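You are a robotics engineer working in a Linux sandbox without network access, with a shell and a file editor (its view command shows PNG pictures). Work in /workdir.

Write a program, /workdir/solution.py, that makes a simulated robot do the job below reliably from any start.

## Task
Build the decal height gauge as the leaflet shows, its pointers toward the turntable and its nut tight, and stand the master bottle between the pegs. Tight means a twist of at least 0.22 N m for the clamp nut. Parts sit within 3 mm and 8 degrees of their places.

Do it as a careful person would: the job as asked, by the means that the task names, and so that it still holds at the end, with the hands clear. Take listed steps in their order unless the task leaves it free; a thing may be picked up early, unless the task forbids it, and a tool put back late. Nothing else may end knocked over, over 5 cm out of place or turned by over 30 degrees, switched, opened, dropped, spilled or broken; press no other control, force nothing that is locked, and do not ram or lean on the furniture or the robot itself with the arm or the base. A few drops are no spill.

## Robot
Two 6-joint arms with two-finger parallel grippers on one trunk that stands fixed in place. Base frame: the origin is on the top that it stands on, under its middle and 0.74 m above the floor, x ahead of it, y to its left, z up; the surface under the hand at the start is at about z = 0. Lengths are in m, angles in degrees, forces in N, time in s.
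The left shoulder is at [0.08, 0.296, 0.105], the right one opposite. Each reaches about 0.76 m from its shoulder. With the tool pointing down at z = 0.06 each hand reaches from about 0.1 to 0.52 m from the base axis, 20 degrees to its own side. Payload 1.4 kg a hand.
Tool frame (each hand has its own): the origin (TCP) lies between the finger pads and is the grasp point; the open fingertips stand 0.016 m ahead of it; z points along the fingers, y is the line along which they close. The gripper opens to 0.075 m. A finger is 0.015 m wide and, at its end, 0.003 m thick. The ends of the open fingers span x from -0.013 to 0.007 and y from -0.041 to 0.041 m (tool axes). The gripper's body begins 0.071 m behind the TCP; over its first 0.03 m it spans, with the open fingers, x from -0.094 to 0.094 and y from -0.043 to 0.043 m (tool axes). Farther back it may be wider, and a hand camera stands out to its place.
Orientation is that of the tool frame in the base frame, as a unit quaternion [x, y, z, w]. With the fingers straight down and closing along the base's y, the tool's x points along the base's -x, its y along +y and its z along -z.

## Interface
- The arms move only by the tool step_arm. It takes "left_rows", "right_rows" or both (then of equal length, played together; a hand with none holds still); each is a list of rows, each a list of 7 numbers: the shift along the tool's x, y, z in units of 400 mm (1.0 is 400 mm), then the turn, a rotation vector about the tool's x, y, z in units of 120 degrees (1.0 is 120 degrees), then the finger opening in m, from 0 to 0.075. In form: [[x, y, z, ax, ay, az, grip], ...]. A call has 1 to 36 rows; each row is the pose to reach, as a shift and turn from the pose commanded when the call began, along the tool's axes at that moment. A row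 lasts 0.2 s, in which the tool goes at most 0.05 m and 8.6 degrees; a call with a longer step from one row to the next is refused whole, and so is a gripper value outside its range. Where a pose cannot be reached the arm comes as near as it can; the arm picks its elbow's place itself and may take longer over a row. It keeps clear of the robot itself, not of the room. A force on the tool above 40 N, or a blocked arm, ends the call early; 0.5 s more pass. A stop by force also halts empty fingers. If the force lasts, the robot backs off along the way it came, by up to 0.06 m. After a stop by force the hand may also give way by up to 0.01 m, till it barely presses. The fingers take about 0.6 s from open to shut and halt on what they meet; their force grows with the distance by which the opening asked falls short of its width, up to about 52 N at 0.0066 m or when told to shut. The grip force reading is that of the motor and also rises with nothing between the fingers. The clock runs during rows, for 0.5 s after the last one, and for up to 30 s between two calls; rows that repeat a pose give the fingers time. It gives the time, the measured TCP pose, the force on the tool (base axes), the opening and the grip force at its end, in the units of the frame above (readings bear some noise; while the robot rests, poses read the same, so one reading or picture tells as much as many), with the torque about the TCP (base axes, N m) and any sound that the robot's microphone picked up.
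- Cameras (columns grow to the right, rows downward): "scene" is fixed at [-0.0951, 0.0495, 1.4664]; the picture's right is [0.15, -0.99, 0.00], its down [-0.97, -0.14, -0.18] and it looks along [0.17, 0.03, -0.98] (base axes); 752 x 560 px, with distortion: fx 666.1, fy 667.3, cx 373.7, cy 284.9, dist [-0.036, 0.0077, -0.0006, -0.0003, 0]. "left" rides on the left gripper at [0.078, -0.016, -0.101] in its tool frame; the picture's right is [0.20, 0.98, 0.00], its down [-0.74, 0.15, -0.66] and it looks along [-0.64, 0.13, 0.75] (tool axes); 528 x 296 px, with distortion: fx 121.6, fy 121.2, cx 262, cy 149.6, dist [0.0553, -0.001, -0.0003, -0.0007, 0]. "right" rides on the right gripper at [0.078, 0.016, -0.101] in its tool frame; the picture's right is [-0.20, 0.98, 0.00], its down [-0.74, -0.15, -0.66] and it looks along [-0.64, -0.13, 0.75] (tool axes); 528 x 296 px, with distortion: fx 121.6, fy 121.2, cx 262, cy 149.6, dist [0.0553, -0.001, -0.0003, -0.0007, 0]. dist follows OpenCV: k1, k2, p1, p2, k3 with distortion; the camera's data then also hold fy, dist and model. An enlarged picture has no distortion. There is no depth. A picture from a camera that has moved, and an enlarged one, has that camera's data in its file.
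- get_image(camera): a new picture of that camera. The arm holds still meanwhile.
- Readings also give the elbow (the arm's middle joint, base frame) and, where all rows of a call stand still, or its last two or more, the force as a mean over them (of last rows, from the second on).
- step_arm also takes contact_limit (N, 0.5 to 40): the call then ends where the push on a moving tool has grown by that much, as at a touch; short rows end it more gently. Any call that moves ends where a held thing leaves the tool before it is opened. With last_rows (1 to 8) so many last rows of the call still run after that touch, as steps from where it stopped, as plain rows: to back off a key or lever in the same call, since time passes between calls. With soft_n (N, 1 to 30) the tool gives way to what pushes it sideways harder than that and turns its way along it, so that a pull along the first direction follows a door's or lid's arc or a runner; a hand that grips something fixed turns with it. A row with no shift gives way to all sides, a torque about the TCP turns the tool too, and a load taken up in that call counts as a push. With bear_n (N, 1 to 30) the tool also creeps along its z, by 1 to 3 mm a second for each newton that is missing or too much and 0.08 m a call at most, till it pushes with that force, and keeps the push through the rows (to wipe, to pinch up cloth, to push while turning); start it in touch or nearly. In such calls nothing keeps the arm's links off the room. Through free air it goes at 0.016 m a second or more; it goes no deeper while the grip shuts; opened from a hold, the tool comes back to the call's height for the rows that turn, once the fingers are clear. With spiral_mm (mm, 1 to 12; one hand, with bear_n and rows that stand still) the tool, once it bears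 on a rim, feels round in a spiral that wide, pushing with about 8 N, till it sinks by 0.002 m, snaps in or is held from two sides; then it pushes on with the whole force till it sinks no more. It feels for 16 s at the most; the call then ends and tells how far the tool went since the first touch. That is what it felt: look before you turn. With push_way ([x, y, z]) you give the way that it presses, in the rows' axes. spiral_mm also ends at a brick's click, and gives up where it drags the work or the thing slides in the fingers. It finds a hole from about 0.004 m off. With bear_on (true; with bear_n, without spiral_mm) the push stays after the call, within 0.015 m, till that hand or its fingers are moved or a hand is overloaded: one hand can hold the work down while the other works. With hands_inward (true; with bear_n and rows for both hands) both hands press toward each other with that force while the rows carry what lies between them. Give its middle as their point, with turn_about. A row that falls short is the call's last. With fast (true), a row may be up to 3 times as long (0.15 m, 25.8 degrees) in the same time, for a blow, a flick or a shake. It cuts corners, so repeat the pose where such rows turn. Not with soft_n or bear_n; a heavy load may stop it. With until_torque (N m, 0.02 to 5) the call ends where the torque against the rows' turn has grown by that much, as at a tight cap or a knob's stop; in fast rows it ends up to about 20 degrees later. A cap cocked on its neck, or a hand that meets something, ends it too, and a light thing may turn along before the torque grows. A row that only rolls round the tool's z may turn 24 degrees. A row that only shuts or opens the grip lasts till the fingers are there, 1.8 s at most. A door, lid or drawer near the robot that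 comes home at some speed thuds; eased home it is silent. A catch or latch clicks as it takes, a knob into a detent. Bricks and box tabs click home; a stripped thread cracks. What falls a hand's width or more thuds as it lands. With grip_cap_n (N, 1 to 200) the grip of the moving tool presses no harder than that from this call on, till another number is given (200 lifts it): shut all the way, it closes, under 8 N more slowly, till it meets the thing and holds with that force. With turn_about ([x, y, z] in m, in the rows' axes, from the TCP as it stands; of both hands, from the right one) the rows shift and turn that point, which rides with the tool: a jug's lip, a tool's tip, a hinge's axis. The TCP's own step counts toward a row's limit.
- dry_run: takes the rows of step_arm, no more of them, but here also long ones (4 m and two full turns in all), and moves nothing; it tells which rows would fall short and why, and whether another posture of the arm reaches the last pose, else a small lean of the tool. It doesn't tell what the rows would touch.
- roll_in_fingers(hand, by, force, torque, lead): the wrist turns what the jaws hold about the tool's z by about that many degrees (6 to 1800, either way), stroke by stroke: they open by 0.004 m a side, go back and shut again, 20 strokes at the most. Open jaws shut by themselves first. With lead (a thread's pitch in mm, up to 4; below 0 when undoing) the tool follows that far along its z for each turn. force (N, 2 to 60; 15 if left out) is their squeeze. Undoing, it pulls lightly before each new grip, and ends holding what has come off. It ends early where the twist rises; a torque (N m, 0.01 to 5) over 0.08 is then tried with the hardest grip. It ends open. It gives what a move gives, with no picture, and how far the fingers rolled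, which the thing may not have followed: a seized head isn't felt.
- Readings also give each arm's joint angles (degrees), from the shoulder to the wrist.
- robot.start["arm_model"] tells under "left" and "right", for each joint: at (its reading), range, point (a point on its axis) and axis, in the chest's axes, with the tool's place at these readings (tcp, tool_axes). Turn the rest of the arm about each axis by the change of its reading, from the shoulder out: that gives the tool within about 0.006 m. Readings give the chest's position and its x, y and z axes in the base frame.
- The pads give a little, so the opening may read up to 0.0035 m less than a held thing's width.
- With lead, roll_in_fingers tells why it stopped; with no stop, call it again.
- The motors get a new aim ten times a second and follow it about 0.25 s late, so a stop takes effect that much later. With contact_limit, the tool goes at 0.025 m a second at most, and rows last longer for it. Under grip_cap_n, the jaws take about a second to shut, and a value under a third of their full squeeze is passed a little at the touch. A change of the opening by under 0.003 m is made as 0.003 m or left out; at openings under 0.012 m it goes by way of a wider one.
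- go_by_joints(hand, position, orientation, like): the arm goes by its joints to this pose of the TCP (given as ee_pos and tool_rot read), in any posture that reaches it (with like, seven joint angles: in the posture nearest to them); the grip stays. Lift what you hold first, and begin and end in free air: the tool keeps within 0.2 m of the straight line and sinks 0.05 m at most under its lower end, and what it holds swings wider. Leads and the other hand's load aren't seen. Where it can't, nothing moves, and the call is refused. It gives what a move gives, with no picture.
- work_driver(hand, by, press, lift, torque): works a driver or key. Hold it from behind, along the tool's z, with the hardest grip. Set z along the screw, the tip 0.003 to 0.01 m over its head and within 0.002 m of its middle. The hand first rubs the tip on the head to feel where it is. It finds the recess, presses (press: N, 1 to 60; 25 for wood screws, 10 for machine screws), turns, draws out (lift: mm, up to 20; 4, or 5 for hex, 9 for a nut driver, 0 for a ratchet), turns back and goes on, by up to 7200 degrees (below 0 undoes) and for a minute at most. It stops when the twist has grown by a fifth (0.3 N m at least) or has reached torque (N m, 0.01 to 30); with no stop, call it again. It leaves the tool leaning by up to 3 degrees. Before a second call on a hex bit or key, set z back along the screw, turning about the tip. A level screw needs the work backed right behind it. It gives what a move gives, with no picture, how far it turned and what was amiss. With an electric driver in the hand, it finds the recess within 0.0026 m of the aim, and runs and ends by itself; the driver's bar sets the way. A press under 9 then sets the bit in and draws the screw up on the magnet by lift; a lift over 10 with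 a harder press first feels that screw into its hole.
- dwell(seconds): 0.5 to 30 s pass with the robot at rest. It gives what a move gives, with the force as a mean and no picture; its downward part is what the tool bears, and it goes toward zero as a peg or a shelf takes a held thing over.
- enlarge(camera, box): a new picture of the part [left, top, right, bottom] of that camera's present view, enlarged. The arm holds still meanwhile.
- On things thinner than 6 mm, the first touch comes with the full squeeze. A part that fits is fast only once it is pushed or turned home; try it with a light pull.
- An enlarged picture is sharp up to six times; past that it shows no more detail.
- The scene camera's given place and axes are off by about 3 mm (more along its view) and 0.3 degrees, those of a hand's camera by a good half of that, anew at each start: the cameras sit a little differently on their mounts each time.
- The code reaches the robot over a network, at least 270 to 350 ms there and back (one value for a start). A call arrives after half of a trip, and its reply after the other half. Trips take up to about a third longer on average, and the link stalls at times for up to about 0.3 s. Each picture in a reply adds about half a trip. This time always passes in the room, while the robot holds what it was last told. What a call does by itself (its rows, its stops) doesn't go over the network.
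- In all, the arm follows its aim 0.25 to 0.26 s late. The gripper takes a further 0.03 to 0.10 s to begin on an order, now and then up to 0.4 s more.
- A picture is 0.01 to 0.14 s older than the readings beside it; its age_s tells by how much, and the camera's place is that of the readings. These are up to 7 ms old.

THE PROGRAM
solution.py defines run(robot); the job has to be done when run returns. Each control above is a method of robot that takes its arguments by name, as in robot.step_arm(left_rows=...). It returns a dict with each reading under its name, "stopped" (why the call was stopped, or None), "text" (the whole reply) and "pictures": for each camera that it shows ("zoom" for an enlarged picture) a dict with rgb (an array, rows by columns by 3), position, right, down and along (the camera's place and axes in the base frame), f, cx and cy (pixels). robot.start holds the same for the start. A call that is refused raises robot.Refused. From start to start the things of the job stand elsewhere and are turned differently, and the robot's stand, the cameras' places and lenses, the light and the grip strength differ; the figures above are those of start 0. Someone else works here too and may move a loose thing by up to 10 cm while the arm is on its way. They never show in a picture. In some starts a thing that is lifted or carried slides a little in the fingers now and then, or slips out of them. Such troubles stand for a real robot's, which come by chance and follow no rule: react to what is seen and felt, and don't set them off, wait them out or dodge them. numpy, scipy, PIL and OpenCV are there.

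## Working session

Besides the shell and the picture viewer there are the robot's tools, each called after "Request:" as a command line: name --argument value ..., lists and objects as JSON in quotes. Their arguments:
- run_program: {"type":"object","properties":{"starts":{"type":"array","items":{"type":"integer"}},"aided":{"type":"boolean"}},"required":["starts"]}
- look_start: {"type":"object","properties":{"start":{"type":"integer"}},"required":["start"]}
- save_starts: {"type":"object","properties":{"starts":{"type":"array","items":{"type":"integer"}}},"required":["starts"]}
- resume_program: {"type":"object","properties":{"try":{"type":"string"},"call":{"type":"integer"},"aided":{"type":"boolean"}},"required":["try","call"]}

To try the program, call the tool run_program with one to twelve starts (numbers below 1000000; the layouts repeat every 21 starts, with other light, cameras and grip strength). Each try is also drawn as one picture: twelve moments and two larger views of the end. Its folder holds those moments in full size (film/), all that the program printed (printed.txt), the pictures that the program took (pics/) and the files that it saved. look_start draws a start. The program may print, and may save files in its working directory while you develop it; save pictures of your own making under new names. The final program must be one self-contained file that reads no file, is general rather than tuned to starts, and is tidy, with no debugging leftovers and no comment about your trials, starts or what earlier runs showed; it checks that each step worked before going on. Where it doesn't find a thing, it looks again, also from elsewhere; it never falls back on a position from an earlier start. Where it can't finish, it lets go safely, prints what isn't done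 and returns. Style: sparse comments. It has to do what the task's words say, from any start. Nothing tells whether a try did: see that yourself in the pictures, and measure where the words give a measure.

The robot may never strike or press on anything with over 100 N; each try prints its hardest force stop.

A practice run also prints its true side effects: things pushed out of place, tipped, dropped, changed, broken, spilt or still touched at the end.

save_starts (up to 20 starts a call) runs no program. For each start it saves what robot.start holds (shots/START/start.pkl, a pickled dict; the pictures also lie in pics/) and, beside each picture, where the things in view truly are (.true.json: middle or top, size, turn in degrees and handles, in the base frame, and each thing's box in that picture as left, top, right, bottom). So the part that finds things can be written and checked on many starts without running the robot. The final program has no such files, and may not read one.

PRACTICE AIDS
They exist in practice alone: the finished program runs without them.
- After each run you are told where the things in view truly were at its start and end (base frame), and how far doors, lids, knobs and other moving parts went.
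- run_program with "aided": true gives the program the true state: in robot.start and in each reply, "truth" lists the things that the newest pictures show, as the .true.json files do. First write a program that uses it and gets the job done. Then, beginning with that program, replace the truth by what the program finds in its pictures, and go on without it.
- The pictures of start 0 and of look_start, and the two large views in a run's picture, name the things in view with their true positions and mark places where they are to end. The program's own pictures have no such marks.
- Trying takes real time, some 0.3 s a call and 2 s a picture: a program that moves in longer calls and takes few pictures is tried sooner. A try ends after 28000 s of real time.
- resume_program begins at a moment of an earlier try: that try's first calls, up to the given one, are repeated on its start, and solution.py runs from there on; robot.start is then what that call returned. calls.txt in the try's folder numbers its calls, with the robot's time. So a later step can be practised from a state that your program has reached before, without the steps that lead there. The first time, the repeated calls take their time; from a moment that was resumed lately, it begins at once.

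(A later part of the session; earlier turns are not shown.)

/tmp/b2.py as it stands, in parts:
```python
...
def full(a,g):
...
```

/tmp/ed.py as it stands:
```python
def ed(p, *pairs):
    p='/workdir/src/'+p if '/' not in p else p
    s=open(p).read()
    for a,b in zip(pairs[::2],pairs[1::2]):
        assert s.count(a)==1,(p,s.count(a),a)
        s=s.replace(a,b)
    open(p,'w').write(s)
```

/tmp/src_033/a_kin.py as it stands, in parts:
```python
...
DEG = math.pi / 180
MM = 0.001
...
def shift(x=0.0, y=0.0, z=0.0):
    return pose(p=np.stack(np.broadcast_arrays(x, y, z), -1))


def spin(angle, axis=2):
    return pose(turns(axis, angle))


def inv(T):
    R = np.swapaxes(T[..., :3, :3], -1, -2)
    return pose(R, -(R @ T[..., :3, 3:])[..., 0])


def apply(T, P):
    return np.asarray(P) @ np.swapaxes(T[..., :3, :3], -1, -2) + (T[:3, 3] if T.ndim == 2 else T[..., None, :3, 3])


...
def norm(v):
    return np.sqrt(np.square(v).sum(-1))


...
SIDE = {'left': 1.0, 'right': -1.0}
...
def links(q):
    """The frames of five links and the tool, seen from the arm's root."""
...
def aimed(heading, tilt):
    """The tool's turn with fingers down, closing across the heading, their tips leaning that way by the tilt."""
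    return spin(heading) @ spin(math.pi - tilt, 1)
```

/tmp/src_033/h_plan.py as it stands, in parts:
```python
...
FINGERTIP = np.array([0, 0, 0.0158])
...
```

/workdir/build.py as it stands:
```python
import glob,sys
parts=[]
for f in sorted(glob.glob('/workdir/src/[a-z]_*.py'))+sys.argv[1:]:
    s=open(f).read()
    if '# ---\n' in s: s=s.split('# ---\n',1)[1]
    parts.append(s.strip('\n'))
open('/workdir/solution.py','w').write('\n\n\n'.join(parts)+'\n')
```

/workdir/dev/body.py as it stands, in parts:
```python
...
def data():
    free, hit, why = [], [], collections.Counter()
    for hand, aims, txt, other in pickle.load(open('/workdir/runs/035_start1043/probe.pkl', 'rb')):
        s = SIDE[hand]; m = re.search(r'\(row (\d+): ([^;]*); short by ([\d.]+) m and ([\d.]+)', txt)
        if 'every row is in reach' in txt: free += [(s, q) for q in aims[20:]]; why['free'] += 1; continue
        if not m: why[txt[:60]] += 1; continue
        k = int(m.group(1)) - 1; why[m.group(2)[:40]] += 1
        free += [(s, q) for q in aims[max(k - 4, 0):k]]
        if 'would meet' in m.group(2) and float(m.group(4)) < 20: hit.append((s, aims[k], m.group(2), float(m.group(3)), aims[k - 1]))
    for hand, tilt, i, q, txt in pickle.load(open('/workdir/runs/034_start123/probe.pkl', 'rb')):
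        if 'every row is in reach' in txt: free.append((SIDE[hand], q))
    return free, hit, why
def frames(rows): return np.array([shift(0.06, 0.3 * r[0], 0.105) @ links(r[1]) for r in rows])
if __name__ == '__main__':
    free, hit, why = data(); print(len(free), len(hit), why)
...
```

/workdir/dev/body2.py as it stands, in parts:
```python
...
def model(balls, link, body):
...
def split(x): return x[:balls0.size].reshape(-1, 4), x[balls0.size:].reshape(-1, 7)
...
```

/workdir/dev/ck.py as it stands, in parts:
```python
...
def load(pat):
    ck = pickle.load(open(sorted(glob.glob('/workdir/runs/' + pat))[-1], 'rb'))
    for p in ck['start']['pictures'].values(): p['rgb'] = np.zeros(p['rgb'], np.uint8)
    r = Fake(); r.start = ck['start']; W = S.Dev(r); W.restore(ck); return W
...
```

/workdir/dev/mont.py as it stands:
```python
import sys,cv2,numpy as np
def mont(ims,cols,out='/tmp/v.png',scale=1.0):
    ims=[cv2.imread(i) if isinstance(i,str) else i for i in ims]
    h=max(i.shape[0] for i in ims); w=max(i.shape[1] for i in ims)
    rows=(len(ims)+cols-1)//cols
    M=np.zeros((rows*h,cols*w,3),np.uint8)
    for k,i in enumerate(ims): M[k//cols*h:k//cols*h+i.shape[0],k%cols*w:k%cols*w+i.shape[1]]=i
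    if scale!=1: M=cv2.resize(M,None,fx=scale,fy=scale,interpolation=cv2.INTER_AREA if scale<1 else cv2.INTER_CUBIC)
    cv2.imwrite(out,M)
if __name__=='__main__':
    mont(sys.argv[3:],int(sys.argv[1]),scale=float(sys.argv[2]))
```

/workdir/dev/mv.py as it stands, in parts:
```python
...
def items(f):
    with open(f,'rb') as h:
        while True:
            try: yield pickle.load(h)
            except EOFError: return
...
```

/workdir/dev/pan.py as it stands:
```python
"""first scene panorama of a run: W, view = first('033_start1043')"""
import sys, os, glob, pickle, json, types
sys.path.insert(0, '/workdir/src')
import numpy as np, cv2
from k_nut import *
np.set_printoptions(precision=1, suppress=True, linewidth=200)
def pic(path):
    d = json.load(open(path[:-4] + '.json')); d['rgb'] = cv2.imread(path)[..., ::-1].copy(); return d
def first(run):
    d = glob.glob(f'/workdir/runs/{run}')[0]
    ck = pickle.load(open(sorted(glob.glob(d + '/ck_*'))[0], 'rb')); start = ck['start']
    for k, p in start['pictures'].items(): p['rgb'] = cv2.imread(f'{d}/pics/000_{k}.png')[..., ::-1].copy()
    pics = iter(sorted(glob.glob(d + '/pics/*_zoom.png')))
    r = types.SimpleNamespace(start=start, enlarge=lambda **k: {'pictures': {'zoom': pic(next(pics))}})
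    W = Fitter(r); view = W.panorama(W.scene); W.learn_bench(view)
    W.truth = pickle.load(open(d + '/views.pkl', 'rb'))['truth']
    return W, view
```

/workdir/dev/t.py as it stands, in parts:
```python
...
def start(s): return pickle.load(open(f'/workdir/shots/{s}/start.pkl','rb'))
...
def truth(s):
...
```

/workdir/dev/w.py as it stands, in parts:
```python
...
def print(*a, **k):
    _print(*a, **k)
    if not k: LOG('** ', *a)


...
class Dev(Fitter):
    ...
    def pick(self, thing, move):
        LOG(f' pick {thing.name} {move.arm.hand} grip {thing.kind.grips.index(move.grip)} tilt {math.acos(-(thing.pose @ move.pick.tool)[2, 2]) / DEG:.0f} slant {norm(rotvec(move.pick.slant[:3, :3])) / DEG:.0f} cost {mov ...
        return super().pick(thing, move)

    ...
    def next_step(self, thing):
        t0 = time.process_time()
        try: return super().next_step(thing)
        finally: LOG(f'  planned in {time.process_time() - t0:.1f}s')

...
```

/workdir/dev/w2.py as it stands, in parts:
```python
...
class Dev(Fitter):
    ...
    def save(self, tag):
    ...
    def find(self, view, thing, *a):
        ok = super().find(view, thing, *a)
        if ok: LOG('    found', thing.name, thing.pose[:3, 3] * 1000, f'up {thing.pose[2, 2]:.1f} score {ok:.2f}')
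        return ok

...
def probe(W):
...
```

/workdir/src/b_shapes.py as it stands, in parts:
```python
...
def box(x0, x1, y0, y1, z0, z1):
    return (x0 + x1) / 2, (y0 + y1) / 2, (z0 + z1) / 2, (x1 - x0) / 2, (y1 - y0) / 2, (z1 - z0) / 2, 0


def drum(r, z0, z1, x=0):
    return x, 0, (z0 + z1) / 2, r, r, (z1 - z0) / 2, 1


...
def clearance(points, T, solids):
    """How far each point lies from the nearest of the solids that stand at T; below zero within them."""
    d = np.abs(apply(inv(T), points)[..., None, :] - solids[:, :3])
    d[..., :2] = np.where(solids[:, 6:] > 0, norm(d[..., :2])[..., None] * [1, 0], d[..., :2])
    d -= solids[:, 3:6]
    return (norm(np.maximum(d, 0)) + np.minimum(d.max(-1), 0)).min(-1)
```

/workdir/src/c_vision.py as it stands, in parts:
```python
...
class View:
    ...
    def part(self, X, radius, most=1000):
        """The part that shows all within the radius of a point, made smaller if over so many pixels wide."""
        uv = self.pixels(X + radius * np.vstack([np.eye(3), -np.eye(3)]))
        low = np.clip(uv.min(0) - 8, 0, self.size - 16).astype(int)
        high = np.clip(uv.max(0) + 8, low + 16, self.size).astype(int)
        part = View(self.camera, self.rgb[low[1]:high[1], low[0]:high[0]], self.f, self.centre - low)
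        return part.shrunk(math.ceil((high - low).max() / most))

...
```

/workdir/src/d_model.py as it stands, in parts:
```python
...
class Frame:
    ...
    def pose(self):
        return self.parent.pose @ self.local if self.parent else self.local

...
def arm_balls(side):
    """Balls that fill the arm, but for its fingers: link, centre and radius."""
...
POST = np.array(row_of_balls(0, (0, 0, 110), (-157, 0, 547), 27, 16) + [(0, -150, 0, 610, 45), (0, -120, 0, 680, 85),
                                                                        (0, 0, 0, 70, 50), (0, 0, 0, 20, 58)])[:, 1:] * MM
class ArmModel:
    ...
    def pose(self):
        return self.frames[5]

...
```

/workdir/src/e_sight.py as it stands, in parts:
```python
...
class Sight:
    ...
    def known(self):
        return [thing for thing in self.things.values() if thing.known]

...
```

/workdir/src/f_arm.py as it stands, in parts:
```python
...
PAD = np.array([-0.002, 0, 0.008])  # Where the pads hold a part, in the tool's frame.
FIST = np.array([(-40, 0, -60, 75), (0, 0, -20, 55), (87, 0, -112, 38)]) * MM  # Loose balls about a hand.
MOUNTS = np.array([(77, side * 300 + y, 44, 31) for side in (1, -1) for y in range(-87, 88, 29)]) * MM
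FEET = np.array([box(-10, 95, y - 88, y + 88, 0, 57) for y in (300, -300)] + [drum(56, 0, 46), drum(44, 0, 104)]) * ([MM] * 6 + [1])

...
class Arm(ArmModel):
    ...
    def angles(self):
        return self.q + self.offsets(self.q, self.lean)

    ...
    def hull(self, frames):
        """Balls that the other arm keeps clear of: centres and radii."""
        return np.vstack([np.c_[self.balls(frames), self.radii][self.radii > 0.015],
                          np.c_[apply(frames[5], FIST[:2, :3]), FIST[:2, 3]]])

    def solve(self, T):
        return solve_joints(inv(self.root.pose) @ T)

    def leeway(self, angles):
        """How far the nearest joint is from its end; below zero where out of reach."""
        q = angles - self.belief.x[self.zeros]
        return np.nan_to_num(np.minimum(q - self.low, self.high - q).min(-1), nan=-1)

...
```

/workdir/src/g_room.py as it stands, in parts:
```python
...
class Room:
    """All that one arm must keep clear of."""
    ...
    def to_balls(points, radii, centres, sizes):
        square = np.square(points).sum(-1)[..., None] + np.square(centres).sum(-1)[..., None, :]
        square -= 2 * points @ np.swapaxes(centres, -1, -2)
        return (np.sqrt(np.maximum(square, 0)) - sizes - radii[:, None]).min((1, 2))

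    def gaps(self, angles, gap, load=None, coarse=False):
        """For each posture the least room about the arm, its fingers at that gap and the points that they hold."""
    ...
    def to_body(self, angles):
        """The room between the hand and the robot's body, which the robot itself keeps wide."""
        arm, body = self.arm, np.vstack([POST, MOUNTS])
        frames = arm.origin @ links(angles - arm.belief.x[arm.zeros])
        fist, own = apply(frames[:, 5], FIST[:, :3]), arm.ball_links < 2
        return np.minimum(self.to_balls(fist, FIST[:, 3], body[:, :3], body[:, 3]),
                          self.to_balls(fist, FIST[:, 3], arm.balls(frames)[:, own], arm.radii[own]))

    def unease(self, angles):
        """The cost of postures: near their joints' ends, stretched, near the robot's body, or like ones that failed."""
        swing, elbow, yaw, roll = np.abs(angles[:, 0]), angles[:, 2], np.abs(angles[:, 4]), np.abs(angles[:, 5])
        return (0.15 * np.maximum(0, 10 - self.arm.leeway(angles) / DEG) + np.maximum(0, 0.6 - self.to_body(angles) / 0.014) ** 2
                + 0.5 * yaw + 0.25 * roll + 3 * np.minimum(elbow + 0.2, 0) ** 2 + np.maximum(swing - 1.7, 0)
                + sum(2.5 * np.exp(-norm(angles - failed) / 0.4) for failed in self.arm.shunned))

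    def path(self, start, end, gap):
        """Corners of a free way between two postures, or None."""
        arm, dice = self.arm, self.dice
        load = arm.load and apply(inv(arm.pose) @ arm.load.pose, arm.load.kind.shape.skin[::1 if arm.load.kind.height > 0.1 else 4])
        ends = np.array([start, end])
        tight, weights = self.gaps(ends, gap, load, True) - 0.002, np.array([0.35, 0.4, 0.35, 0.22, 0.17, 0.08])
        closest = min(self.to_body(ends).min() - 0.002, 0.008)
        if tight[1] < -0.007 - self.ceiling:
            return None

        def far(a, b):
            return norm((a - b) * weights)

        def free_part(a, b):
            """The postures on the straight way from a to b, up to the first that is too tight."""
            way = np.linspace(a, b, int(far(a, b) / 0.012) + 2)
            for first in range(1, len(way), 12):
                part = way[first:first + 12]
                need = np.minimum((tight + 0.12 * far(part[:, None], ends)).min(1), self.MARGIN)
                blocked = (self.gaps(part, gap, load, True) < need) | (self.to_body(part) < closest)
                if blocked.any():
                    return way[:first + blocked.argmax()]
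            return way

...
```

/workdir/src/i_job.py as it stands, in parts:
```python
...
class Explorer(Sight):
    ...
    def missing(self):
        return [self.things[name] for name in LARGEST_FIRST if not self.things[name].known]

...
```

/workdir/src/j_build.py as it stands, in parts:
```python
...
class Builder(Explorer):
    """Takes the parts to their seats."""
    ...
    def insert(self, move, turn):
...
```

```bash
cd /workdir; rm -f resume.txt; python build.py dev/w.py; cd dev; cat > l18.py <<'E'
from ck import *
import body2
x = np.load('/tmp/body.npy'); balls, body = body2.split(x); link = body2.link
def keep(side, q):
    F = shift(0.06, 0.3 * side, 0.105) @ links(q); F[:, :, :3, 3] *= 1000
    body2.F, body2.S = F, np.full(len(q), side)
    return body2.model(balls, link, body).reshape(len(q), -1).min(1)
W = load('033_start123/ck_*_bush*'); t = W.things['bush']
for th in W.things.values(): th.witness = None
print(t.pose[:3, 3], [(o.name, (o.middle*1000).round()) for o in W.known() if norm(o.middle - t.middle) < 0.2])
dice = np.random.default_rng(0)
for mode in ('tip', 'grip'):
  for arm in W.arms:
    room = Room(W, arm, alone=True, without=(t,) if mode == 'tip' else ())
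    N = 60000
    h, tl, ro = dice.uniform(-np.pi, np.pi, N), dice.uniform(0, 70 * DEG, N), dice.uniform(-np.pi, np.pi, N)
    R = aimed(h, tl) @ spin(ro)
    T = shift(*apply(t.pose, (0, 0, 0.018))) @ R @ shift(*-FINGERTIP) if mode == 'tip' else shift(*apply(t.pose, (0, 0, 0.015))) @ R @ shift(*-PAD)
    q = arm.solve(T); ok = arm.leeway(q) > 2.5 * DEG
    if mode == 'grip': ok &= np.abs(T[:, 2, 1]) < 0.35
    T, q, h, tl, ro = T[ok], q[ok], h[ok], tl[ok], ro[ok]
    g = np.concatenate([room.gaps(q[i:i+300], 0.0 if mode == 'tip' else 0.034, None, True) for i in range(0, len(q), 300)]) * 1000
    k = keep(arm.side, q - arm.belief.x[arm.zeros])
    sc = np.minimum(g + 3, k)
    print(mode, arm.hand, len(q))
    for i in np.argsort(-sc)[:12]: print(f'  gap {g[i]:.1f} keep {k[i]:.1f} head {h[i]/DEG:.0f} tilt {tl[i]/DEG:.0f} roll {ro[i]/DEG:.0f} sidelean {np.arcsin(T[i,2,1])/DEG:.0f} x', T[i,:3,0].round(2), (q[i]/DEG).round())
E
cat ck.py; time OMP_NUM_THREADS=1 PYTHONPATH=.:$PYTHONPATH python l18.py
```

```text
import sys, os, glob, pickle, importlib.util
import numpy as np
spec = importlib.util.spec_from_file_location('sol', '/workdir/solution.py'); S = importlib.util.module_from_spec(spec); spec.loader.exec_module(S)
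globals().update({k: v for k, v in vars(S).items() if not k.startswith('__') and k != 'print'})
class Fake:
    class Refused(Exception): pass
def load(pat):
    ck = pickle.load(open(sorted(glob.glob('/workdir/runs/' + pat))[-1], 'rb'))
    for p in ck['start']['pictures'].values(): p['rgb'] = np.zeros(p['rgb'], np.uint8)
    r = Fake(); r.start = ck['start']; W = S.Dev(r); W.restore(ck); return W
def nearest(W, arm, n=6):
    b = arm.balls(arm.frames); out = []
    for t in W.known():
        if t is arm.load: continue
        g = clearance(b, t.pose, t.kind.solids) - arm.radii
        for i in np.argsort(g)[:3]: out.append((round(g[i] * 1000, 1), t.name, int(arm.ball_links[i]), (arm.ball_places[i] * 1000).round().tolist(), arm.radii[i]))
    return sorted(out)[:n]
[ 0.  -0.1 -0. ] [('plate', array([ 182., -124.,   16.])), ('bush', array([ 28., -75.,  11.])), ('peg 4', array([ 75., 106.,  16.]))]
tip left 26155
  gap 17.2 keep 27.6 head -173 tilt 35 roll -103 sidelean -34 x [-0.3  0.9  0.1] [-77.  37.  -5.  62. -35.  -5.]
  gap 17.2 keep 28.6 head -172 tilt 34 roll -105 sidelean -32 x [-0.3  0.9  0.1] [-77.  36.  -4.  61. -34.  -9.]
  gap 17.1 keep 33.3 head -170 tilt 37 roll -102 sidelean -36 x [-0.3  0.9  0.1] [-76.  35.  -2.  59. -37.  -7.]
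  gap 17.1 keep 32.4 head -171 tilt 35 roll -107 sidelean -34 x [-0.4  0.9  0.2] [-76.  36.  -3.  60. -36. -12.]
  gap 17.0 keep 20.9 head 179 tilt 39 roll -106 sidelean -37 x [-0.2  1.   0.2] [-77.  43. -14.  71. -38.   2.]
  gap 17.0 keep 24.0 head -177 tilt 36 roll -109 sidelean -34 x [-0.3  0.9  0.2] [-77.  40. -10.  67. -36.  -5.]
  gap 17.0 keep 22.1 head 179 tilt 40 roll -107 sidelean -38 x [-0.2  1.   0.2] [-76.  44. -15.  72. -39.   3.]
  gap 17.0 keep 20.2 head -174 tilt 29 roll -97 sidelean -29 x [-0.2  1.   0.1] [-80.  36.  -7.  63. -30.  -1.]
  gap 16.9 keep 22.2 head -178 tilt 33 roll -113 sidelean -31 x [-0.3  0.9  0.2] [-77.  40. -10.  67. -33. -10.]
  gap 16.8 keep 30.4 head -172 tilt 39 roll -99 sidelean -39 x [-0.2  1.   0.1] [-76.  38.  -5.  62. -40.   0.]
  gap 16.8 keep 36.1 head -168 tilt 38 roll -98 sidelean -38 x [-0.3  0.9  0.1] [-76.  35.  -1.  57. -39.  -5.]
  gap 16.7 keep 23.7 head -175 tilt 36 roll -96 sidelean -35 x [-0.2  1.   0.1] [-78.  38.  -8.  65. -36.   3.]
tip right 33101
  gap 14.2 keep 16.7 head 32 tilt 29 roll 152 sidelean 13 x [0.4 0.8 0.4] [ 132.   -4.   51.   49.  -28. -106.]
  gap 15.8 keep 16.5 head 31 tilt 32 roll 155 sidelean 13 x [0.4 0.8 0.5] [135.  -1.  50.  50. -31. -98.]
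  gap 16.4 keep 16.5 head 36 tilt 24 roll 150 sidelean 12 x [0.3 0.9 0.4] [ 129.   -9.   53.   48.  -24. -116.]
  gap 15.6 keep 16.3 head 33 tilt 35 roll 160 sidelean 12 x [0.5 0.7 0.5] [137.   1.  50.  49. -34. -93.]
  gap 15.7 keep 16.1 head 31 tilt 34 roll 156 sidelean 13 x [0.5 0.7 0.5] [136.   1.  49.  50. -32. -95.]
  gap 15.8 keep 16.1 head 24 tilt 34 roll 150 sidelean 16 x [0.5 0.7 0.5] [135.   4.  46.  54. -31. -94.]
  gap 16.0 keep 16.0 head 30 tilt 30 roll 152 sidelean 13 x [0.4 0.8 0.4] [ 133.   -2.   50.   50.  -29. -102.]
  gap 15.7 keep 15.9 head 25 tilt 36 roll 153 sidelean 15 x [0.5 0.7 0.5] [136.   6.  45.  54. -33. -91.]
  gap 12.7 keep 16.0 head 35 tilt 30 roll 157 sidelean 11 x [0.4 0.8 0.5] [ 134.   -4.   52.   48.  -30. -103.]
  gap 12.6 keep 16.0 head 40 tilt 35 roll 165 sidelean 8 x [0.5 0.7 0.6] [137.  -3.  54.  44. -34. -96.]
  gap 14.2 keep 15.6 head 39 tilt 35 roll 166 sidelean 8 x [0.5 0.7 0.6] [137.  -3.  54.  45. -35. -94.]
  gap 16.0 keep 15.3 head 26 tilt 30 roll 150 sidelean 14 x [0.5 0.8 0.4] [ 133.    0.   47.   52.  -29. -100.]
grip left 17797
  gap 7.1 keep 10.1 head -142 tilt 0 roll -106 sidelean -0 x [-0.8  0.6  0. ] [-88.  31.  -2.  61.  -1. -52.]
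  gap 7.0 keep 10.7 head 146 tilt 4 roll 180 sidelean 0 x [-0.8  0.6  0.1] [-87.  33.  -5.  64.  -4. -53.]
  gap 7.0 keep 10.0 head 86 tilt 0 roll 123 sidelean 0 x [-0.8  0.6  0. ] [-88.  31.  -3.  61.  -1. -52.]
  gap 6.9 keep 11.3 head 134 tilt 2 roll 172 sidelean 0 x [-0.8  0.6  0. ] [-88.  32.  -4.  63.  -2. -51.]
  gap 6.9 keep 10.5 head 152 tilt 3 roll -171 sidelean -0 x [-0.8  0.6  0. ] [-88.  32.  -4.  63.  -3. -50.]
  gap 6.9 keep 10.1 head -165 tilt 1 roll -132 sidelean -1 x [-0.8  0.6  0. ] [-88.  30.  -1.  60.  -1. -55.]
  gap 6.9 keep 9.9 head -170 tilt 1 roll -138 sidelean -1 x [-0.8  0.5  0. ] [-88.  30.  -1.  60.  -2. -55.]
  gap 6.9 keep 9.9 head -19 tilt 1 roll 17 sidelean 0 x [-0.8  0.6 -0. ] [-89.  30.  -2.  61.   0. -53.]
  gap 6.9 keep 11.1 head 65 tilt 1 roll 102 sidelean 1 x [-0.8  0.6  0. ] [-89.  31.  -3.  62.  -0. -52.]
  gap 6.8 keep 10.7 head 137 tilt 3 roll 170 sidelean 1 x [-0.8  0.6  0.1] [-87.  33.  -5.  64.  -3. -54.]
  gap 6.8 keep 9.9 head 152 tilt 6 roll -177 sidelean -0 x [-0.8  0.5  0.1] [-86.  34.  -5.  65.  -6. -54.]
  gap 6.8 keep 11.6 head 49 tilt 1 roll 85 sidelean 1 x [-0.8  0.6 -0. ] [-89.  31.  -3.  62.   0. -53.]
grip right 21074
  gap 6.9 keep 12.4 head 58 tilt 38 roll -177 sidelean -2 x [0.5 0.6 0.6] [ 137.  -12.   66.   27.  -37. -101.]
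  gap 6.9 keep 12.5 head 62 tilt 32 roll -179 sidelean -1 x [0.4 0.7 0.5] [ 132.  -18.   67.   29.  -30. -112.]
  gap 6.9 keep 9.8 head 61 tilt 27 roll -179 sidelean -0 x [0.5 0.8 0.5] [ 128.  -17.   63.   34.  -25. -113.]
  gap 6.7 keep 10.4 head 55 tilt 36 roll -177 sidelean -1 x [0.5 0.6 0.6] [135. -10.  63.  31. -35. -99.]
  gap 6.7 keep 11.2 head 53 tilt 32 roll 177 sidelean 2 x [0.5 0.7 0.5] [ 133.  -11.   62.   34.  -32. -103.]
  gap 6.6 keep 11.1 head 56 tilt 37 roll -177 sidelean -2 x [0.5 0.6 0.6] [136. -10.  64.  29. -37. -98.]
  gap 6.5 keep 14.4 head 60 tilt 37 roll 180 sidelean 0 x [0.4 0.7 0.6] [ 136.  -14.   67.   27.  -36. -107.]
  gap 6.5 keep 9.6 head 58 tilt 34 roll -176 sidelean -2 x [0.5 0.7 0.6] [ 134.  -13.   64.   30.  -33. -102.]
  gap 6.5 keep 14.8 head 59 tilt 36 roll 177 sidelean 2 x [0.4 0.7 0.6] [ 135.  -15.   67.   29.  -34. -109.]
  gap 6.4 keep 12.6 head 48 tilt 38 roll 175 sidelean 3 x [0.5 0.6 0.6] [137.  -4.  60.  35. -38. -94.]
  gap 6.6 keep 9.3 head 54 tilt 34 roll -178 sidelean -1 x [0.5 0.7 0.6] [134. -10.  62.  32. -33. -99.]
  gap 6.3 keep 9.8 head 56 tilt 37 roll -175 sidelean -3 x [0.5 0.6 0.6] [136. -10.  64.  29. -36. -97.]
real	0m22.795s
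user	0m18.566s
sys	0m0.435s
```

```bash
cd /workdir/dev; cat > body3.py <<'E'
from body import *
from scipy.optimize import least_squares
free, hit, why = data(); hit = [h for h in hit if 'body' in h[2]]
edge = []
for s, q, _, short, p in hit:
    step = norm(links(q)[5][:3, 3] - links(p)[5][:3, 3])
    edge.append((s, q + (p - q) * min(short / max(step, 1e-4), 1)))
free = free[::2]
rows = edge + free; F = frames(rows); S = np.array([r[0] for r in rows]); ne = len(edge)
F[:, :, :3, 3] *= 1000
def seg(P, a, b):
    d = b - a; t = np.clip(((P - a) * d).sum(-1) / (d * d).sum(-1), 0, 1); return norm(P - a - t[..., None] * d)
def model(x):
    h = x[:24].reshape(6, 4); b = x[24:]
    balls = np.vstack([h[:3], h[:3] * [1, -1, 1, 1], h[3:]])
    pos = balls[None, :, :3] * np.c_[np.ones(len(S)), S, np.ones(len(S))][:, None]
    C = pos @ np.swapaxes(F[:, 5, :3, :3], 1, 2) + F[:, 5, None, :3, 3]
    A = C * np.c_[np.ones(len(S)), S, np.ones(len(S))][:, None]
    loc = lambda k: (C - F[:, k, :3, 3][:, None]) @ F[:, k, :3, :3]
    v = np.array
    out = [seg(C, v([b[0], 0, 110]), v([b[1], 0, 547])) - b[2], seg(C, v([b[3], 0, 0]), v([b[4], 0, b[5]])) - b[6],
           seg(A, v([b[7], 300 - b[8], b[9]]), v([b[7], 300 + b[8], b[9]])) - b[10],
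           seg(loc(0), v([b[11], 0, b[12]]), v([b[13], 0, b[14]])) - b[15], seg(loc(1), v([b[16], 0, 20]), v([b[17], 0, 240])) - b[18]]
    return np.stack(out, -1) - balls[:, 3, None]
x0 = np.array([-3, 37, -4, 18, -10, 25, -70, 30, -70, 25, -70, 30, -45, 0, -75, 55, 79, -18, -112, 19, 0, 0, -140, 30,
               0, -157, 20, 0, 0, 70, 40, 74, 83, 44, 25, -20, -32, 18, -7, 48, 0, 0, 36], float)
def res(x, soft):
    d = model(x).reshape(len(S), -1); m = d.min(1); d = m - soft * np.log(np.exp(-(d - m[:, None]) / soft).sum(1))
    return np.r_[d[:ne], np.minimum(d[ne:], 0), 0.02 * (x - x0)]
if __name__ == '__main__':
    x = x0
    for soft, sc in ((3, 8), (1, 4), (0.3, 2)):
        x = least_squares(res, x, args=(soft,), loss='soft_l1', f_scale=sc, max_nfev=30).x; r = res(x, 0.01)
        print(np.percentile(r[:ne], [1, 5, 25, 50, 75, 95, 99]), np.percentile(r[ne:len(S)], [0.1, 1, 3]), flush=True)
    d = model(x)[:ne]; who = d.reshape(ne, -1).argmin(1); cnt = np.bincount(who, minlength=d[0].size).reshape(d[0].shape)
    print(x[:24].reshape(6, 4).round(), x[24:].round()); print(cnt); np.save('/tmp/body3.npy', x)
    for k in range(5): e = r[:ne][who % 5 == k]; print(k, len(e), np.percentile(e, [5, 25, 50, 75, 95]))
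E
time OMP_NUM_THREADS=1 PYTHONPATH=.:$PYTHONPATH timeout 560 python body3.py
```

```text
[-8.7 -6.  -1.8  0.5  3.   9.1 18.9] [-7.5 -2.9 -0.1]
[-8.9 -6.  -2.   0.2  2.8  9.3 18.7] [-8.4 -2.8 -0.3]
[-9.2 -6.1 -1.9  0.2  2.8  9.3 19.4] [-8.6 -2.6 -0.4]
[[  -1.   38.    4.   14.]
 [  -4.   47.  -50.   20.]
 [ -72.   42.  -66.   29.]
 [ -35.   21.  -63.   49.]
 [  79.  -18. -113.   23.]
 [  -2.  -14. -171.   23.]] [  -3. -159.   16.   33.  -24.  112.   34.   75.   87.   44.   21.   10.  -16.   19.   -2.   44.   19.  -27.   30.]
[[  5   6  63   3   0]
 [  1   4  25  30   5]
 [  4   1  18  12   4]
 [ 15  20  62   0   0]
 [ 14   6  23  23   5]
 [ 16  28  25  18   6]
 [  1   0  17  16   0]
 [ 23   5  29  25 169]
 [  6   3   1   0   0]]
0 85 [-3.8 -1.7 -0.1  1.8 10.9]
1 73 [-7.1 -1.9  1.   4.7 43. ]
2 263 [-7.6 -2.7  0.2  4.6 10.9]
3 127 [-4.1 -1.4  0.1  1.7  6.8]
4 189 [-3.7 -1.8  0.1  1.7  4.9]
real	1m9.237s
user	0m43.213s
sys	0m8.932s
```

```bash
cd /workdir/dev; cat > body4.py <<'E'
from body3 import *
import body3
Fi = inv(F[:, 5]); sy = np.c_[np.ones(len(S)), S, np.ones(len(S))][:, None]
def line(a, b, n): return np.linspace(np.array(a, float), np.array(b, float), n)
def model(x):
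    boxes = np.array([box(x[0], x[1], -x[2], x[2], x[3], x[4]), box(x[5], x[6], -x[7], x[7], x[8], x[9]), box(x[10], x[11], x[12], x[13], x[14], x[15])])
    b = x[16:]; out = []
    for P, r in ((line((b[0], 0, 110), (b[1], 0, 547), 24)[None], b[2]), (line((b[3], 0, 0), (b[4], 0, b[5]), 7)[None], b[6]),
                 (line((b[7], 300 - b[8], b[9]), (b[7], 300 + b[8], b[9]), 9) * sy, b[10]),
                 (apply(F[:, 0], line((b[11], 0, b[12]), (b[13], 0, b[14]), 4)), b[15]), (apply(F[:, 1], line((b[16], 0, 20), (b[17], 0, 240), 12)), b[18])):
        X = apply(Fi, P) * sy
        d = np.abs(X[:, :, None] - boxes[:, :3]) - boxes[:, 3:6]
        out.append((norm(np.maximum(d, 0)) + np.minimum(d.max(-1), 0)).min(1) - r)
    return np.stack(out, -1)
x0 = np.array([-13, 7, 41, -60, 16, -94, 10, 43, -100, -50, 65, 95, -35, 0, -125, -100,
               0, -157, 27, 0, 0, 70, 45, 74, 83, 44, 30, 0, -60, 18, -7, 52, 0, 0, 40], float)
def res(x, soft):
    d = model(x).reshape(len(S), -1); m = d.min(1); d = m - soft * np.log(np.exp(-(d - m[:, None]) / soft).sum(1))
    return np.r_[d[:ne], np.minimum(d[ne:], 0), 0.02 * (x - x0)]
if __name__ == '__main__':
    x = x0
    for soft, sc in ((3, 8), (1, 4), (0.3, 2)):
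        x = least_squares(res, x, args=(soft,), loss='soft_l1', f_scale=sc, max_nfev=15).x; r = res(x, 0.01)
        print(np.percentile(r[:ne], [1, 5, 25, 50, 75, 95, 99]), np.percentile(r[ne:len(S)], [0.1, 1, 3]), flush=True)
    d = model(x)[:ne]; who = d.reshape(ne, -1).argmin(1); cnt = np.bincount(who, minlength=d[0].size).reshape(d[0].shape)
    print(x[:16].round(), x[16:].round()); print(cnt); np.save('/tmp/body4.npy', x)
    for k in range(5): e = r[:ne][who % 5 == k]; print(k, len(e), np.percentile(e, [5, 25, 50, 75, 95]))
E
time OMP_NUM_THREADS=1 PYTHONPATH=.:$PYTHONPATH timeout 560 python body4.py
```

```text
[-11.7  -6.5  -1.8   0.6   3.2  10.4  21.7] [-9.9 -3.3 -0. ]
[-12.2  -6.4  -2.1   0.3   2.5  10.6  21.6] [-9.9 -2.9 -0.1]
[-11.8  -6.3  -2.    0.3   2.5  10.8  21.9] [-9.9 -2.5 -0.1]
[  -8.   -1.   43. -100.    4.  -85.    1.   56.  -74.  -55.   63.   90.  -27.  -10. -113. -107.] [  -7. -158.   29.   34.   -9.   90.   43.   77.   89.   44.   29.    2.  -40.   20.   -0.   54.   10.  -34.   47.]
[[ 29  26 143  15   1]
 [ 35  36  85  96  17]
 [ 28   4  27  31 164]]
0 92 [-10.5  -1.7   0.    2.    8.7]
1 66 [-8.4 -2.6  1.1  5.8 71.4]
2 255 [-7.4 -2.9  0.6  4.4 11.8]
3 142 [-3.6 -1.2  0.2  1.6  4.3]
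4 182 [-4.3 -1.8 -0.1  2.   5.4]
real	1m59.506s
user	1m12.834s
sys	0m7.493s
```

```bash
cd /workdir/dev; cat > body5.py <<'E'
from body3 import *
Fi = inv(F[:, 5]); sy = np.c_[np.ones(len(S)), S, np.ones(len(S))][:, None]
boxes = np.array([box(-8, -1, -43, 43, -100, 4), box(-85, 1, -56, 56, -74, -55), box(63, 90, -27, -10, -113, -107)], float)
B = arm_balls(1); out = []
own = lambda k: (apply(F[:, k], B[B[:, 0] == k, 1:4]), B[B[:, 0] == k, 4])
for P, r in ((POST[None, :-2, :3] * 1000, POST[:-2, 3] * 1000), (POST[None, -2:, :3] * 1000, POST[-2:, 3] * 1000), (MOUNTS[None, :, :3] * 1000, MOUNTS[:, 3] * 1000), own(0), own(1)):
    X = apply(Fi, P) * sy; d = np.abs(X[:, :, None] - boxes[:, :3]) - boxes[:, 3:6]
    out.append((norm(np.maximum(d, 0)) + np.minimum(d.max(-1), 0) - r[:, None]).min((1, 2)))
D = np.stack(out, 1); who = D.argmin(1); m = D.min(1)
for k in range(5): print(k, (who[:ne] == k).sum(), np.percentile(m[:ne][who[:ne] == k], [5, 25, 50, 75, 95]), 'free', np.percentile(m[ne:][who[ne:] == k], [0, 1, 5]))
pr = pickle.load(open('/workdir/runs/034_start123/probe.pkl', 'rb'))
for hand, tilt, i, q, txt in pr:
    f = frames([(SIDE[hand], q)]); f[:, :, :3, 3] *= 1000; P = np.vstack([POST, MOUNTS]) * 1000
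    X = apply(inv(f[:, 5]), P[None, :, :3]) * [1, SIDE[hand], 1]; d = np.abs(X[:, :, None] - boxes[:, :3]) - boxes[:, 3:6]
    d = (norm(np.maximum(d, 0)) + np.minimum(d.max(-1), 0) - P[:, 3, None])[0]
    if d.min() > -12 or 'every row' in txt: print(hand, round(tilt / DEG) if abs(tilt) < 3 else tilt, i, (q / DEG).round(), d.min().round(), np.unravel_index(d.argmin(), d.shape), 'OK' if 'every row' in txt else txt[txt.find('(row'):][:60] + ('.. another' if 'no clear posture' not in txt else ''))
E
time OMP_NUM_THREADS=1 PYTHONPATH=.:$PYTHONPATH timeout 560 python body5.py
```

```text
0 104 [-9.3 -4.6 -2.   1.1  7.7] free [-4.7 -1.4  3.1]
1 49 [-9.8 -6.6 -2.8  3.8 18.6] free [-12.7  -7.7  -5.3]
2 263 [-9.1 -3.4 -0.   4.4 12.4] free [-21.9  -5.8  -0.7]
3 188 [-6.6 -1.8  1.   4.5  9.7] free [-25.2  -6.8  -0.1]
4 133 [-2.2  1.5  5.4  8.5 12.4] free [-0.9  2.1  4.9]
left -24 0 [-77.  32.   5.  60. -22. -79.] -11.0 (np.int64(19), np.int64(0)) (row 28: the arm would meet the robot's body; short by 0.003
left -24 45 [-79.  42. -13.  75. -18. -58.] 4.0 (np.int64(19), np.int64(0)) (row 28: the arm would meet the robot's body; short by 0.009.. another
left -24 46 [-78.  39.  -7.  70. -20. -65.] -1.0 (np.int64(19), np.int64(0)) (row 29: the arm would meet the robot's body; short by 0.011
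left -24 47 [-78.  35.  -1.  66. -21. -72.] -6.0 (np.int64(19), np.int64(0)) (row 29: the arm would meet the robot's body; short by 0.014
left -12 0 [-82.  28.   6.  59. -10. -85.] -11.0 (np.int64(19), np.int64(0)) (row 29: the arm would meet the robot's body; short by 0.015
left -12 42 [-86.  41. -16.  75.  -6. -44.] 10.0 (np.int64(33), np.int64(1)) OK
left -12 43 [-85.  39. -13.  73.  -7. -50.] 14.0 (np.int64(33), np.int64(1)) OK
left -12 44 [-84.  37.  -9.  70.  -8. -57.] 10.0 (np.int64(19), np.int64(0)) OK
left -12 45 [-83.  35.  -5.  68.  -9. -64.] 4.0 (np.int64(19), np.int64(0)) OK
left -12 46 [-82.  33.  -2.  65.  -9. -71.] -1.0 (np.int64(19), np.int64(0)) (row 29: the arm would meet the robot's body; short by 0.012
left -12 47 [-82.  30.   2.  62. -10. -78.] -6.0 (np.int64(19), np.int64(0)) (row 29: the arm would meet the robot's body; short by 0.014
left 0 32 [-96.  34.  -7.  64.   2.  20.] -10.0 (np.int64(19), np.int64(0)) (row 29: the arm would meet the robot's body; short by 0.013
left 0 33 [-95.  34.  -7.  64.   2.  14.] -4.0 (np.int64(19), np.int64(0)) (row 29: the arm would meet the robot's body; short by 0.014
left 0 34 [-95.  35.  -8.  64.   2.   7.] 1.0 (np.int64(19), np.int64(0)) (row 29: the arm would meet the robot's body; short by 0.013
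left 0 43 [-88.  31.  -2.  62.   2. -55.] 14.0 (np.int64(19), np.int64(0)) OK
left 0 44 [-88.  30.  -1.  62.   2. -62.] 9.0 (np.int64(19), np.int64(0)) OK
left 0 45 [-88.  29.   1.  61.   2. -69.] 4.0 (np.int64(19), np.int64(0)) OK
left 0 46 [-87.  28.   3.  61.   2. -76.] -1.0 (np.int64(19), np.int64(0)) (row 29: the arm would meet the robot's body; short by 0.013
right -43 32 [139. -11.  69.  18. -42. -99.] -12.0 (np.int64(19), np.int64(0)) (row 6: joint 4 at its end (1 is at the shoulder); short by 
right -43 33 [ 137.  -19.   75.   12.  -40. -111.] -8.0 (np.int64(19), np.int64(0)) (row 9: joint 4, 6 at its end (1 is at the shoulder); short 
right -24 44 [ 74. -13.  58.  33.  23. 111.] -11.0 (np.int64(19), np.int64(0)) (row 29: the arm would meet the robot's body; short by 0.007
right 35 17 [ 91. -24.  60.  18.  19. -25.] -12.0 (np.int64(19), np.int64(0)) (row 14: the arm would meet the robot's body; short by 0.043
right 42 18 [ 85. -26.  64.  16.  30. -36.] -10.0 (np.int64(19), np.int64(0)) (row 13: the arm would meet the robot's body; short by 0.038
right 45 10 [116. -31.  68.  10. -28.  37.] -12.0 (np.int64(19), np.int64(0)) (row 14: the arm would meet the robot's body; short by 0.053
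right 45 18 [ 83. -27.  66.  14.  33. -37.] -9.0 (np.int64(19), np.int64(0)) (row 13: the arm would meet the robot's body; short by 0.038
right 45 19 [ 80. -22.  62.  19.  38. -47.] -11.0 (np.int64(19), np.int64(0)) (row 13: the arm would meet the robot's body; short by 0.038
right 47 10 [117. -32.  70.   8. -30.  37.] -11.0 (np.int64(19), np.int64(0)) (row 14: the arm would meet the robot's body; short by 0.052
right 47 18 [ 81. -28.  67.  12.  35. -37.] -8.0 (np.int64(19), np.int64(0)) (row 13: the arm would meet the robot's body; short by 0.038
right 47 19 [ 79. -23.  63.  17.  40. -48.] -10.0 (np.int64(19), np.int64(0)) (row 13: the arm would meet the robot's body; short by 0.038
right 51 9 [123. -28.  69.   9. -41.  49.] -12.0 (np.int64(19), np.int64(0)) (row 14: the arm would meet the robot's body; short by 0.053
right 51 10 [120. -34.  73.   5. -34.  38.] -9.0 (np.int64(19), np.int64(0)) (row 14: the arm would meet the robot's body; short by 0.05 
right 51 18 [ 78. -29.  70.   9.  40. -38.] -6.0 (np.int64(19), np.int64(0)) (row 26: the arm would meet the robot's body; short by 0.02 
real	0m3.116s
user	0m1.437s
sys	0m0.155s
```

```bash
cd /workdir; cat /tmp/ed.py; python - <<'E'
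import sys; sys.path.insert(0,'/tmp')
from ed import ed
ed('f_arm.py', """FIST = np.array([(-40, 0, -60, 75), (0, 0, -20, 55), (87, 0, -112, 38)]) * MM  # Loose balls about a hand.
""", """FIST = np.array([(-40, 0, -60, 75), (0, 0, -20, 55)]) * MM  # Loose balls about a hand.
MITTEN = np.array([box(-8, -1, -43, 43, -100, 4), box(-85, 1, -56, 56, -74, -55), box(63, 90, -27, -10, -113, -107)]) * MM
""", "[drum(56, 0, 46), drum(44, 0, 104)]", "[drum(54, 0, 46), drum(44, 0, 104)]",
"np.c_[apply(frames[5], FIST[:2, :3]), FIST[:2, 3]]])", "np.c_[apply(frames[5], FIST[:, :3]), FIST[:, 3]]])")
ed('g_room.py', """        \"\"\"The room between the hand and the robot's body, which the robot itself keeps wide.\"\"\"
        arm, body = self.arm, np.vstack([POST, MOUNTS])
        frames = arm.origin @ links(angles - arm.belief.x[arm.zeros])
        fist, own = apply(frames[:, 5], FIST[:, :3]), arm.ball_links < 2
        return np.minimum(self.to_balls(fist, FIST[:, 3], body[:, :3], body[:, 3]),
                          self.to_balls(fist, FIST[:, 3], arm.balls(frames)[:, own], arm.radii[own]))
""", """        \"\"\"The room between hand and body as the robot itself reckons it; it refuses postures with none.\"\"\"
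        arm, body, own = self.arm, np.vstack([POST, MOUNTS]), self.arm.ball_links < 2
        frames, mitten = arm.origin @ links(angles - arm.belief.x[arm.zeros]), MITTEN * [1, arm.side, 1, 1, 1, 1, 1]
        return np.minimum((clearance(body[:, :3], frames[:, 5], mitten) - body[:, 3]).min(1),
                          (clearance(arm.balls(frames)[:, own], frames[:, 5], mitten) - arm.radii[own] - 0.003).min(1))
""", "np.maximum(0, 0.6 - self.to_body(angles) / 0.014) ** 2", "np.maximum(0, 2.6 - self.to_body(angles) / 0.007) ** 2",
"""        closest = min(self.to_body(ends).min() - 0.002, 0.008)
""", """        close = self.to_body(ends) - 0.002
""", """                need = np.minimum((tight + 0.12 * far(part[:, None], ends)).min(1), self.MARGIN)
                blocked = (self.gaps(part, gap, load, True) < need) | (self.to_body(part) < closest)
""", """                more = 0.12 * far(part[:, None], ends)
                blocked = self.gaps(part, gap, load, True) < np.minimum((tight + more).min(1), self.MARGIN)
                blocked |= self.to_body(part) < np.minimum((close + more).min(1), 0.025)
""")
E
cd dev; (OMP_NUM_THREADS=1 PYTHONPATH=.:$PYTHONPATH timeout 570 python plan.py 18 0 1 2 3 4 5 6 7 8 9 > /tmp/p1.txt 2>&1 &  OMP_NUM_THREADS=1 PYTHONPATH=.:$PYTHONPATH timeout 570 python plan.py 10 11 12 13 14 15 16 17 19 20 > /tmp/p2.txt 2>&1; wait); cat /tmp/p1.txt /tmp/p2.txt; grep -n LAY t.py ref.py data.py | head
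```

```text
def ed(p, *pairs):
    p='/workdir/src/'+p if '/' not in p else p
    s=open(p).read()
    for a,b in zip(pairs[::2],pairs[1::2]):
        assert s.count(a)==1,(p,s.count(a),a)
        s=s.replace(a,b)
    open(p,'w').write(s)
18 bus:r35 bea:r10 cro:l10 peg:r28 peg:r20 peg:r20 peg:r10 col:r35 ys:r35s98 yp:r35Ac7s71 gs:r35s65 gp:r10c6:l47s27 os:r47 op:r0:l47 ps:l45 pp:r20c6:l47 was:r28 nut bot:r35 54s
0 bus:l10 bea:l10 cro:l10 peg:l10 peg:l10 peg:l10 peg:l20 col:l42 ys:r47s83 yp:r47s67 gs:l35s65 gp:r47s27 os:l28s18 op:r47 ps:l35 pp:r47 was:l28 nut:l35 bot 17s
1 bus:l20 bea:l10 cro:l10 peg:l10 peg:l10 peg:l10 peg:l10 col:r54 ys:l35s98 yp:r47c6s67 gs:l47s50 gp:r47s27 os:l35s13 op:r47 ps:l45 pp:r47 was nut:l35 bot:l42 14s
2 bus:l20 bea:l10 cro:[bottle]l57:PULLl100c12:l45 peg:l54 peg:l47 peg:l42 peg:l35 col:r47 ys:r47s83 yp:l28Ac8s79 gs:l35s65 gp:l35Ac7s31 os:l35s13 op:l0:r45 ps:l28 pp:r12:r47 was:l28 nut:l35 bot:l42 26s
3 bus:l42 bea:l20 cro:l42A peg:l54 peg:l42 peg:l35 peg:l35 col:l35 ys:r47s83 yp:r42c6s74 gs:l35s65 gp:l10c7:r47s27 os:r54 op:l0(5s):r47 ps:l28 pp:l28A was:l35 nut:l35 bot:l42 30s
4 bus:l47 bea:l10 cro:l10 peg:l54 peg:l47 peg:l42 peg:l35 col:l45 ys:r47s83 yp:l35Ac7s71 gs:l35s65 gp:r28c8:r47s27 os:l35s13 op:l0:r47 ps:l28 pp:r0:r47 was:l35 nut:l35 bot:l54 27s
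5 bus:r10 bea:l10 cro:r0 peg:l24 peg:r0 peg:r10 peg:l10 col:r54 ys:r42s90 yp:PULLr65c12(6s):l47S28c9s67 gs:r47s50 gp:PULLl100c13(7s):l45Ac13(10s):r47s27 os:l51 op:r12c8:r47 ps:r47 pp:r47Ac12(5s):r47 was:l42 nut:l47 bot:l35 83s
6 bus:l20 bea:PULLl100c12:l47 cro:PULLl100c13:l42 peg:l54 peg:l47 peg:l42 peg:l28 col:r47 ys:l28s103 yp:l35Ac7s71 gs:l35s65 gp:l35Ac6s31 os:l35s13 op:l0:r47 ps:r47 pp:r47 was:l35P1 nut:l35 bot:l42 22s
7 bus:r20 bea:r10 cro:r10 peg:l20 peg:l28 peg:r28 peg:l35 col:r35 ys:r28s103 yp:r0c10:r35Ac7s71 gs:r35s65 gp:r35Ac6s31 os:r47 op:r0c7:r35A ps:r35 pp:r35A was nut bot:r47 17s
8 bus:l0 bea:l0 cro:l12 peg:l0 peg:l0 peg:l0 peg:l0 col:l3c6:r47 ys:l35s98 yp:r0c7:r47s67 gs:r47s50 gp:r47s27 os:r51 op:r10:r47 ps:l35 pp:r0:r47 was:l35 nut:l42 bot:r90P1 52s
9 bus:l10 bea cro:l10 peg:l10 peg:l10 peg:l10 peg:l10 col:l35 ys:l35s98 yp:l35Ac8s71 gs:r47s50 gp:r45s30 os:l47 op:r47 ps:l35 pp:r47 was:r42 nut:l35 bot 10s
10 bus:l47 bea:[bottle]l54(7s):l47 cro:l35 peg:l61S33c8(15s) peg:l47 peg:l42 peg:l35 col:l9(10s):r3 ys:r47s83 yp:l35Ac7s71 gs:l35s65 gp:l35As31 os:l35s13 op:l28A ps:r47 pp:l28A was:l28 nut:l35 bot:l51 53s
11 bus:r42 bea:l28 cro:r10 peg:l20 peg:l28 peg:r28 peg:l28 col:l78Ac6 ys:r35s98 yp:r35Ac7s71 gs:r35s65 gp:r35As31 os:r35s13 op:r0c7:r35A ps:r35 pp:r35A was:r35 nut:r35 bot 15s
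12 bus:r10 bea:r10 cro:r10 peg:l20 peg:l28 peg:r35 peg:l28 col:l66 ys:r35s98 yp:r0c10:r35Ac7s71 gs:r35s65 gp:r35Ac6s31 os:r47 op:r0c7:r35A ps:r28 pp:r10c7:r35A was:r35 nut:r35 bot:r35 20s
13 bus:l0 bea:l10 cro:l10 peg:l10 peg:l10 peg:l10 peg:l10 col:l35 ys:l35s98 yp:r47c6s67 gs:l35s65 gp:r47s27 os:l47 op:r47 ps:l35 pp:r47 was:l35 nut:l35 bot:l35 22s
14 bus:l10 bea:l35 cro:l10 peg:l10 peg:l10 peg:l20 peg:l20 col:l35 ys:l35s98 yp:r47s67 gs:l35s65 gp:r47s27 os:l47 op:r47 ps:r45 pp:l0c6:r47 was:l28 nut:l35 bot:l35 20s
Traceback (most recent call last):
  File "/workdir/dev/plan.py", line 16, in <module>
    W=world(s); out=[]; t0=time.time(); absent=W.missing(); W.missing=lambda:[]
  File "/workdir/dev/plan.py", line 4, in world
    W=Builder(types.SimpleNamespace(start=start(s))); l=load(s); V=views_of(W,l); w=stitch(V[:9]); W.learn_bench(w); P=plate_of(s)
                                          ~~~~~^^^
  File "/workdir/dev/t.py", line 10, in start
    def start(s): return pickle.load(open(f'/workdir/shots/{s}/start.pkl','rb'))
                                     ~~~~^^^^^^^^^^^^^^^^^^^^^^^^^^^^^^^^^^^^^^
FileNotFoundError: [Errno 2] No such file or directory: '/workdir/shots/15/start.pkl'
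t.py:8:LAY=list(range(15))+[36,16,38,18,19,20]
data.py:3:LAY=list(range(15))+[36,16,38,18,19,20]
```

```bash
cd /workdir/dev; cat > /tmp/q.py <<'E'
from t import *
import os
for s in (18, 39, 123, 1005, 1026, 1047):
    if os.path.exists(f'/workdir/shots/{s}/start.pkl'):
        tr = truth(s); print(s, {k: (v[:2,3]*1000).round().tolist() for k, v in tr.items() if k in ('bush','bearing','cross','nut')})
E
OMP_NUM_THREADS=1 PYTHONPATH=.:$PYTHONPATH python /tmp/q.py; cd ..; python build.py dev/w.py; cd dev; cat > /tmp/q.py <<'E'
from ck import *
import time
for pat in ('033_start123/ck_*_bush*', '033_start1047/ck_*_bush*'):
    W = load(pat); t = W.things['bush']
    for th in W.things.values(): th.witness = None
    print(t.pose[:3, 3] * 1000, [o.name for o in W.missing()])
    t0 = time.time(); p, m = Builder.next_step(W, t); print(time.time() - t0)
    print(p.name, m.arm.hand, m.cost, m.pick.cost, m.pick.angles / DEG, m.station.parent, Room(W, m.arm).to_body(m.pick.angles[None]) * 1000)
E
OMP_NUM_THREADS=1 PYTHONPATH=.:$PYTHONPATH python /tmp/q.py
```

```text
18 {'bush': [34.0, -76.0], 'bearing': [208.0, 92.0], 'cross': [-193.0, 19.0]}
1005 {'bush': [34.0, -76.0], 'bearing': [208.0, 92.0], 'cross': [-193.0, 19.0]}
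1026 {'bush': [34.0, -76.0], 'bearing': [208.0, 92.0], 'cross': [-193.0, 19.0]}
1047 {'bush': [34.0, -76.0], 'cross': [-193.0, 19.0]}
[ 27.7 -75.2  -0.1] []
0.7472655773162842
bush left 2.5928365526554464 2.1871313398574377 [-88.   29.9  -0.7  60.4  -0.6 -58. ] <sol.Thing object at 0x7f44c0381400> [8.5]
[ 29.7 -72.7  -0. ] []
0.7075667381286621
bush left 2.375945032416528 1.963713852990386 [-87.6  30.9  -0.8  60.1  -0.2 -57.8] <sol.Thing object at 0x7f44c0063650> [9.1]
```

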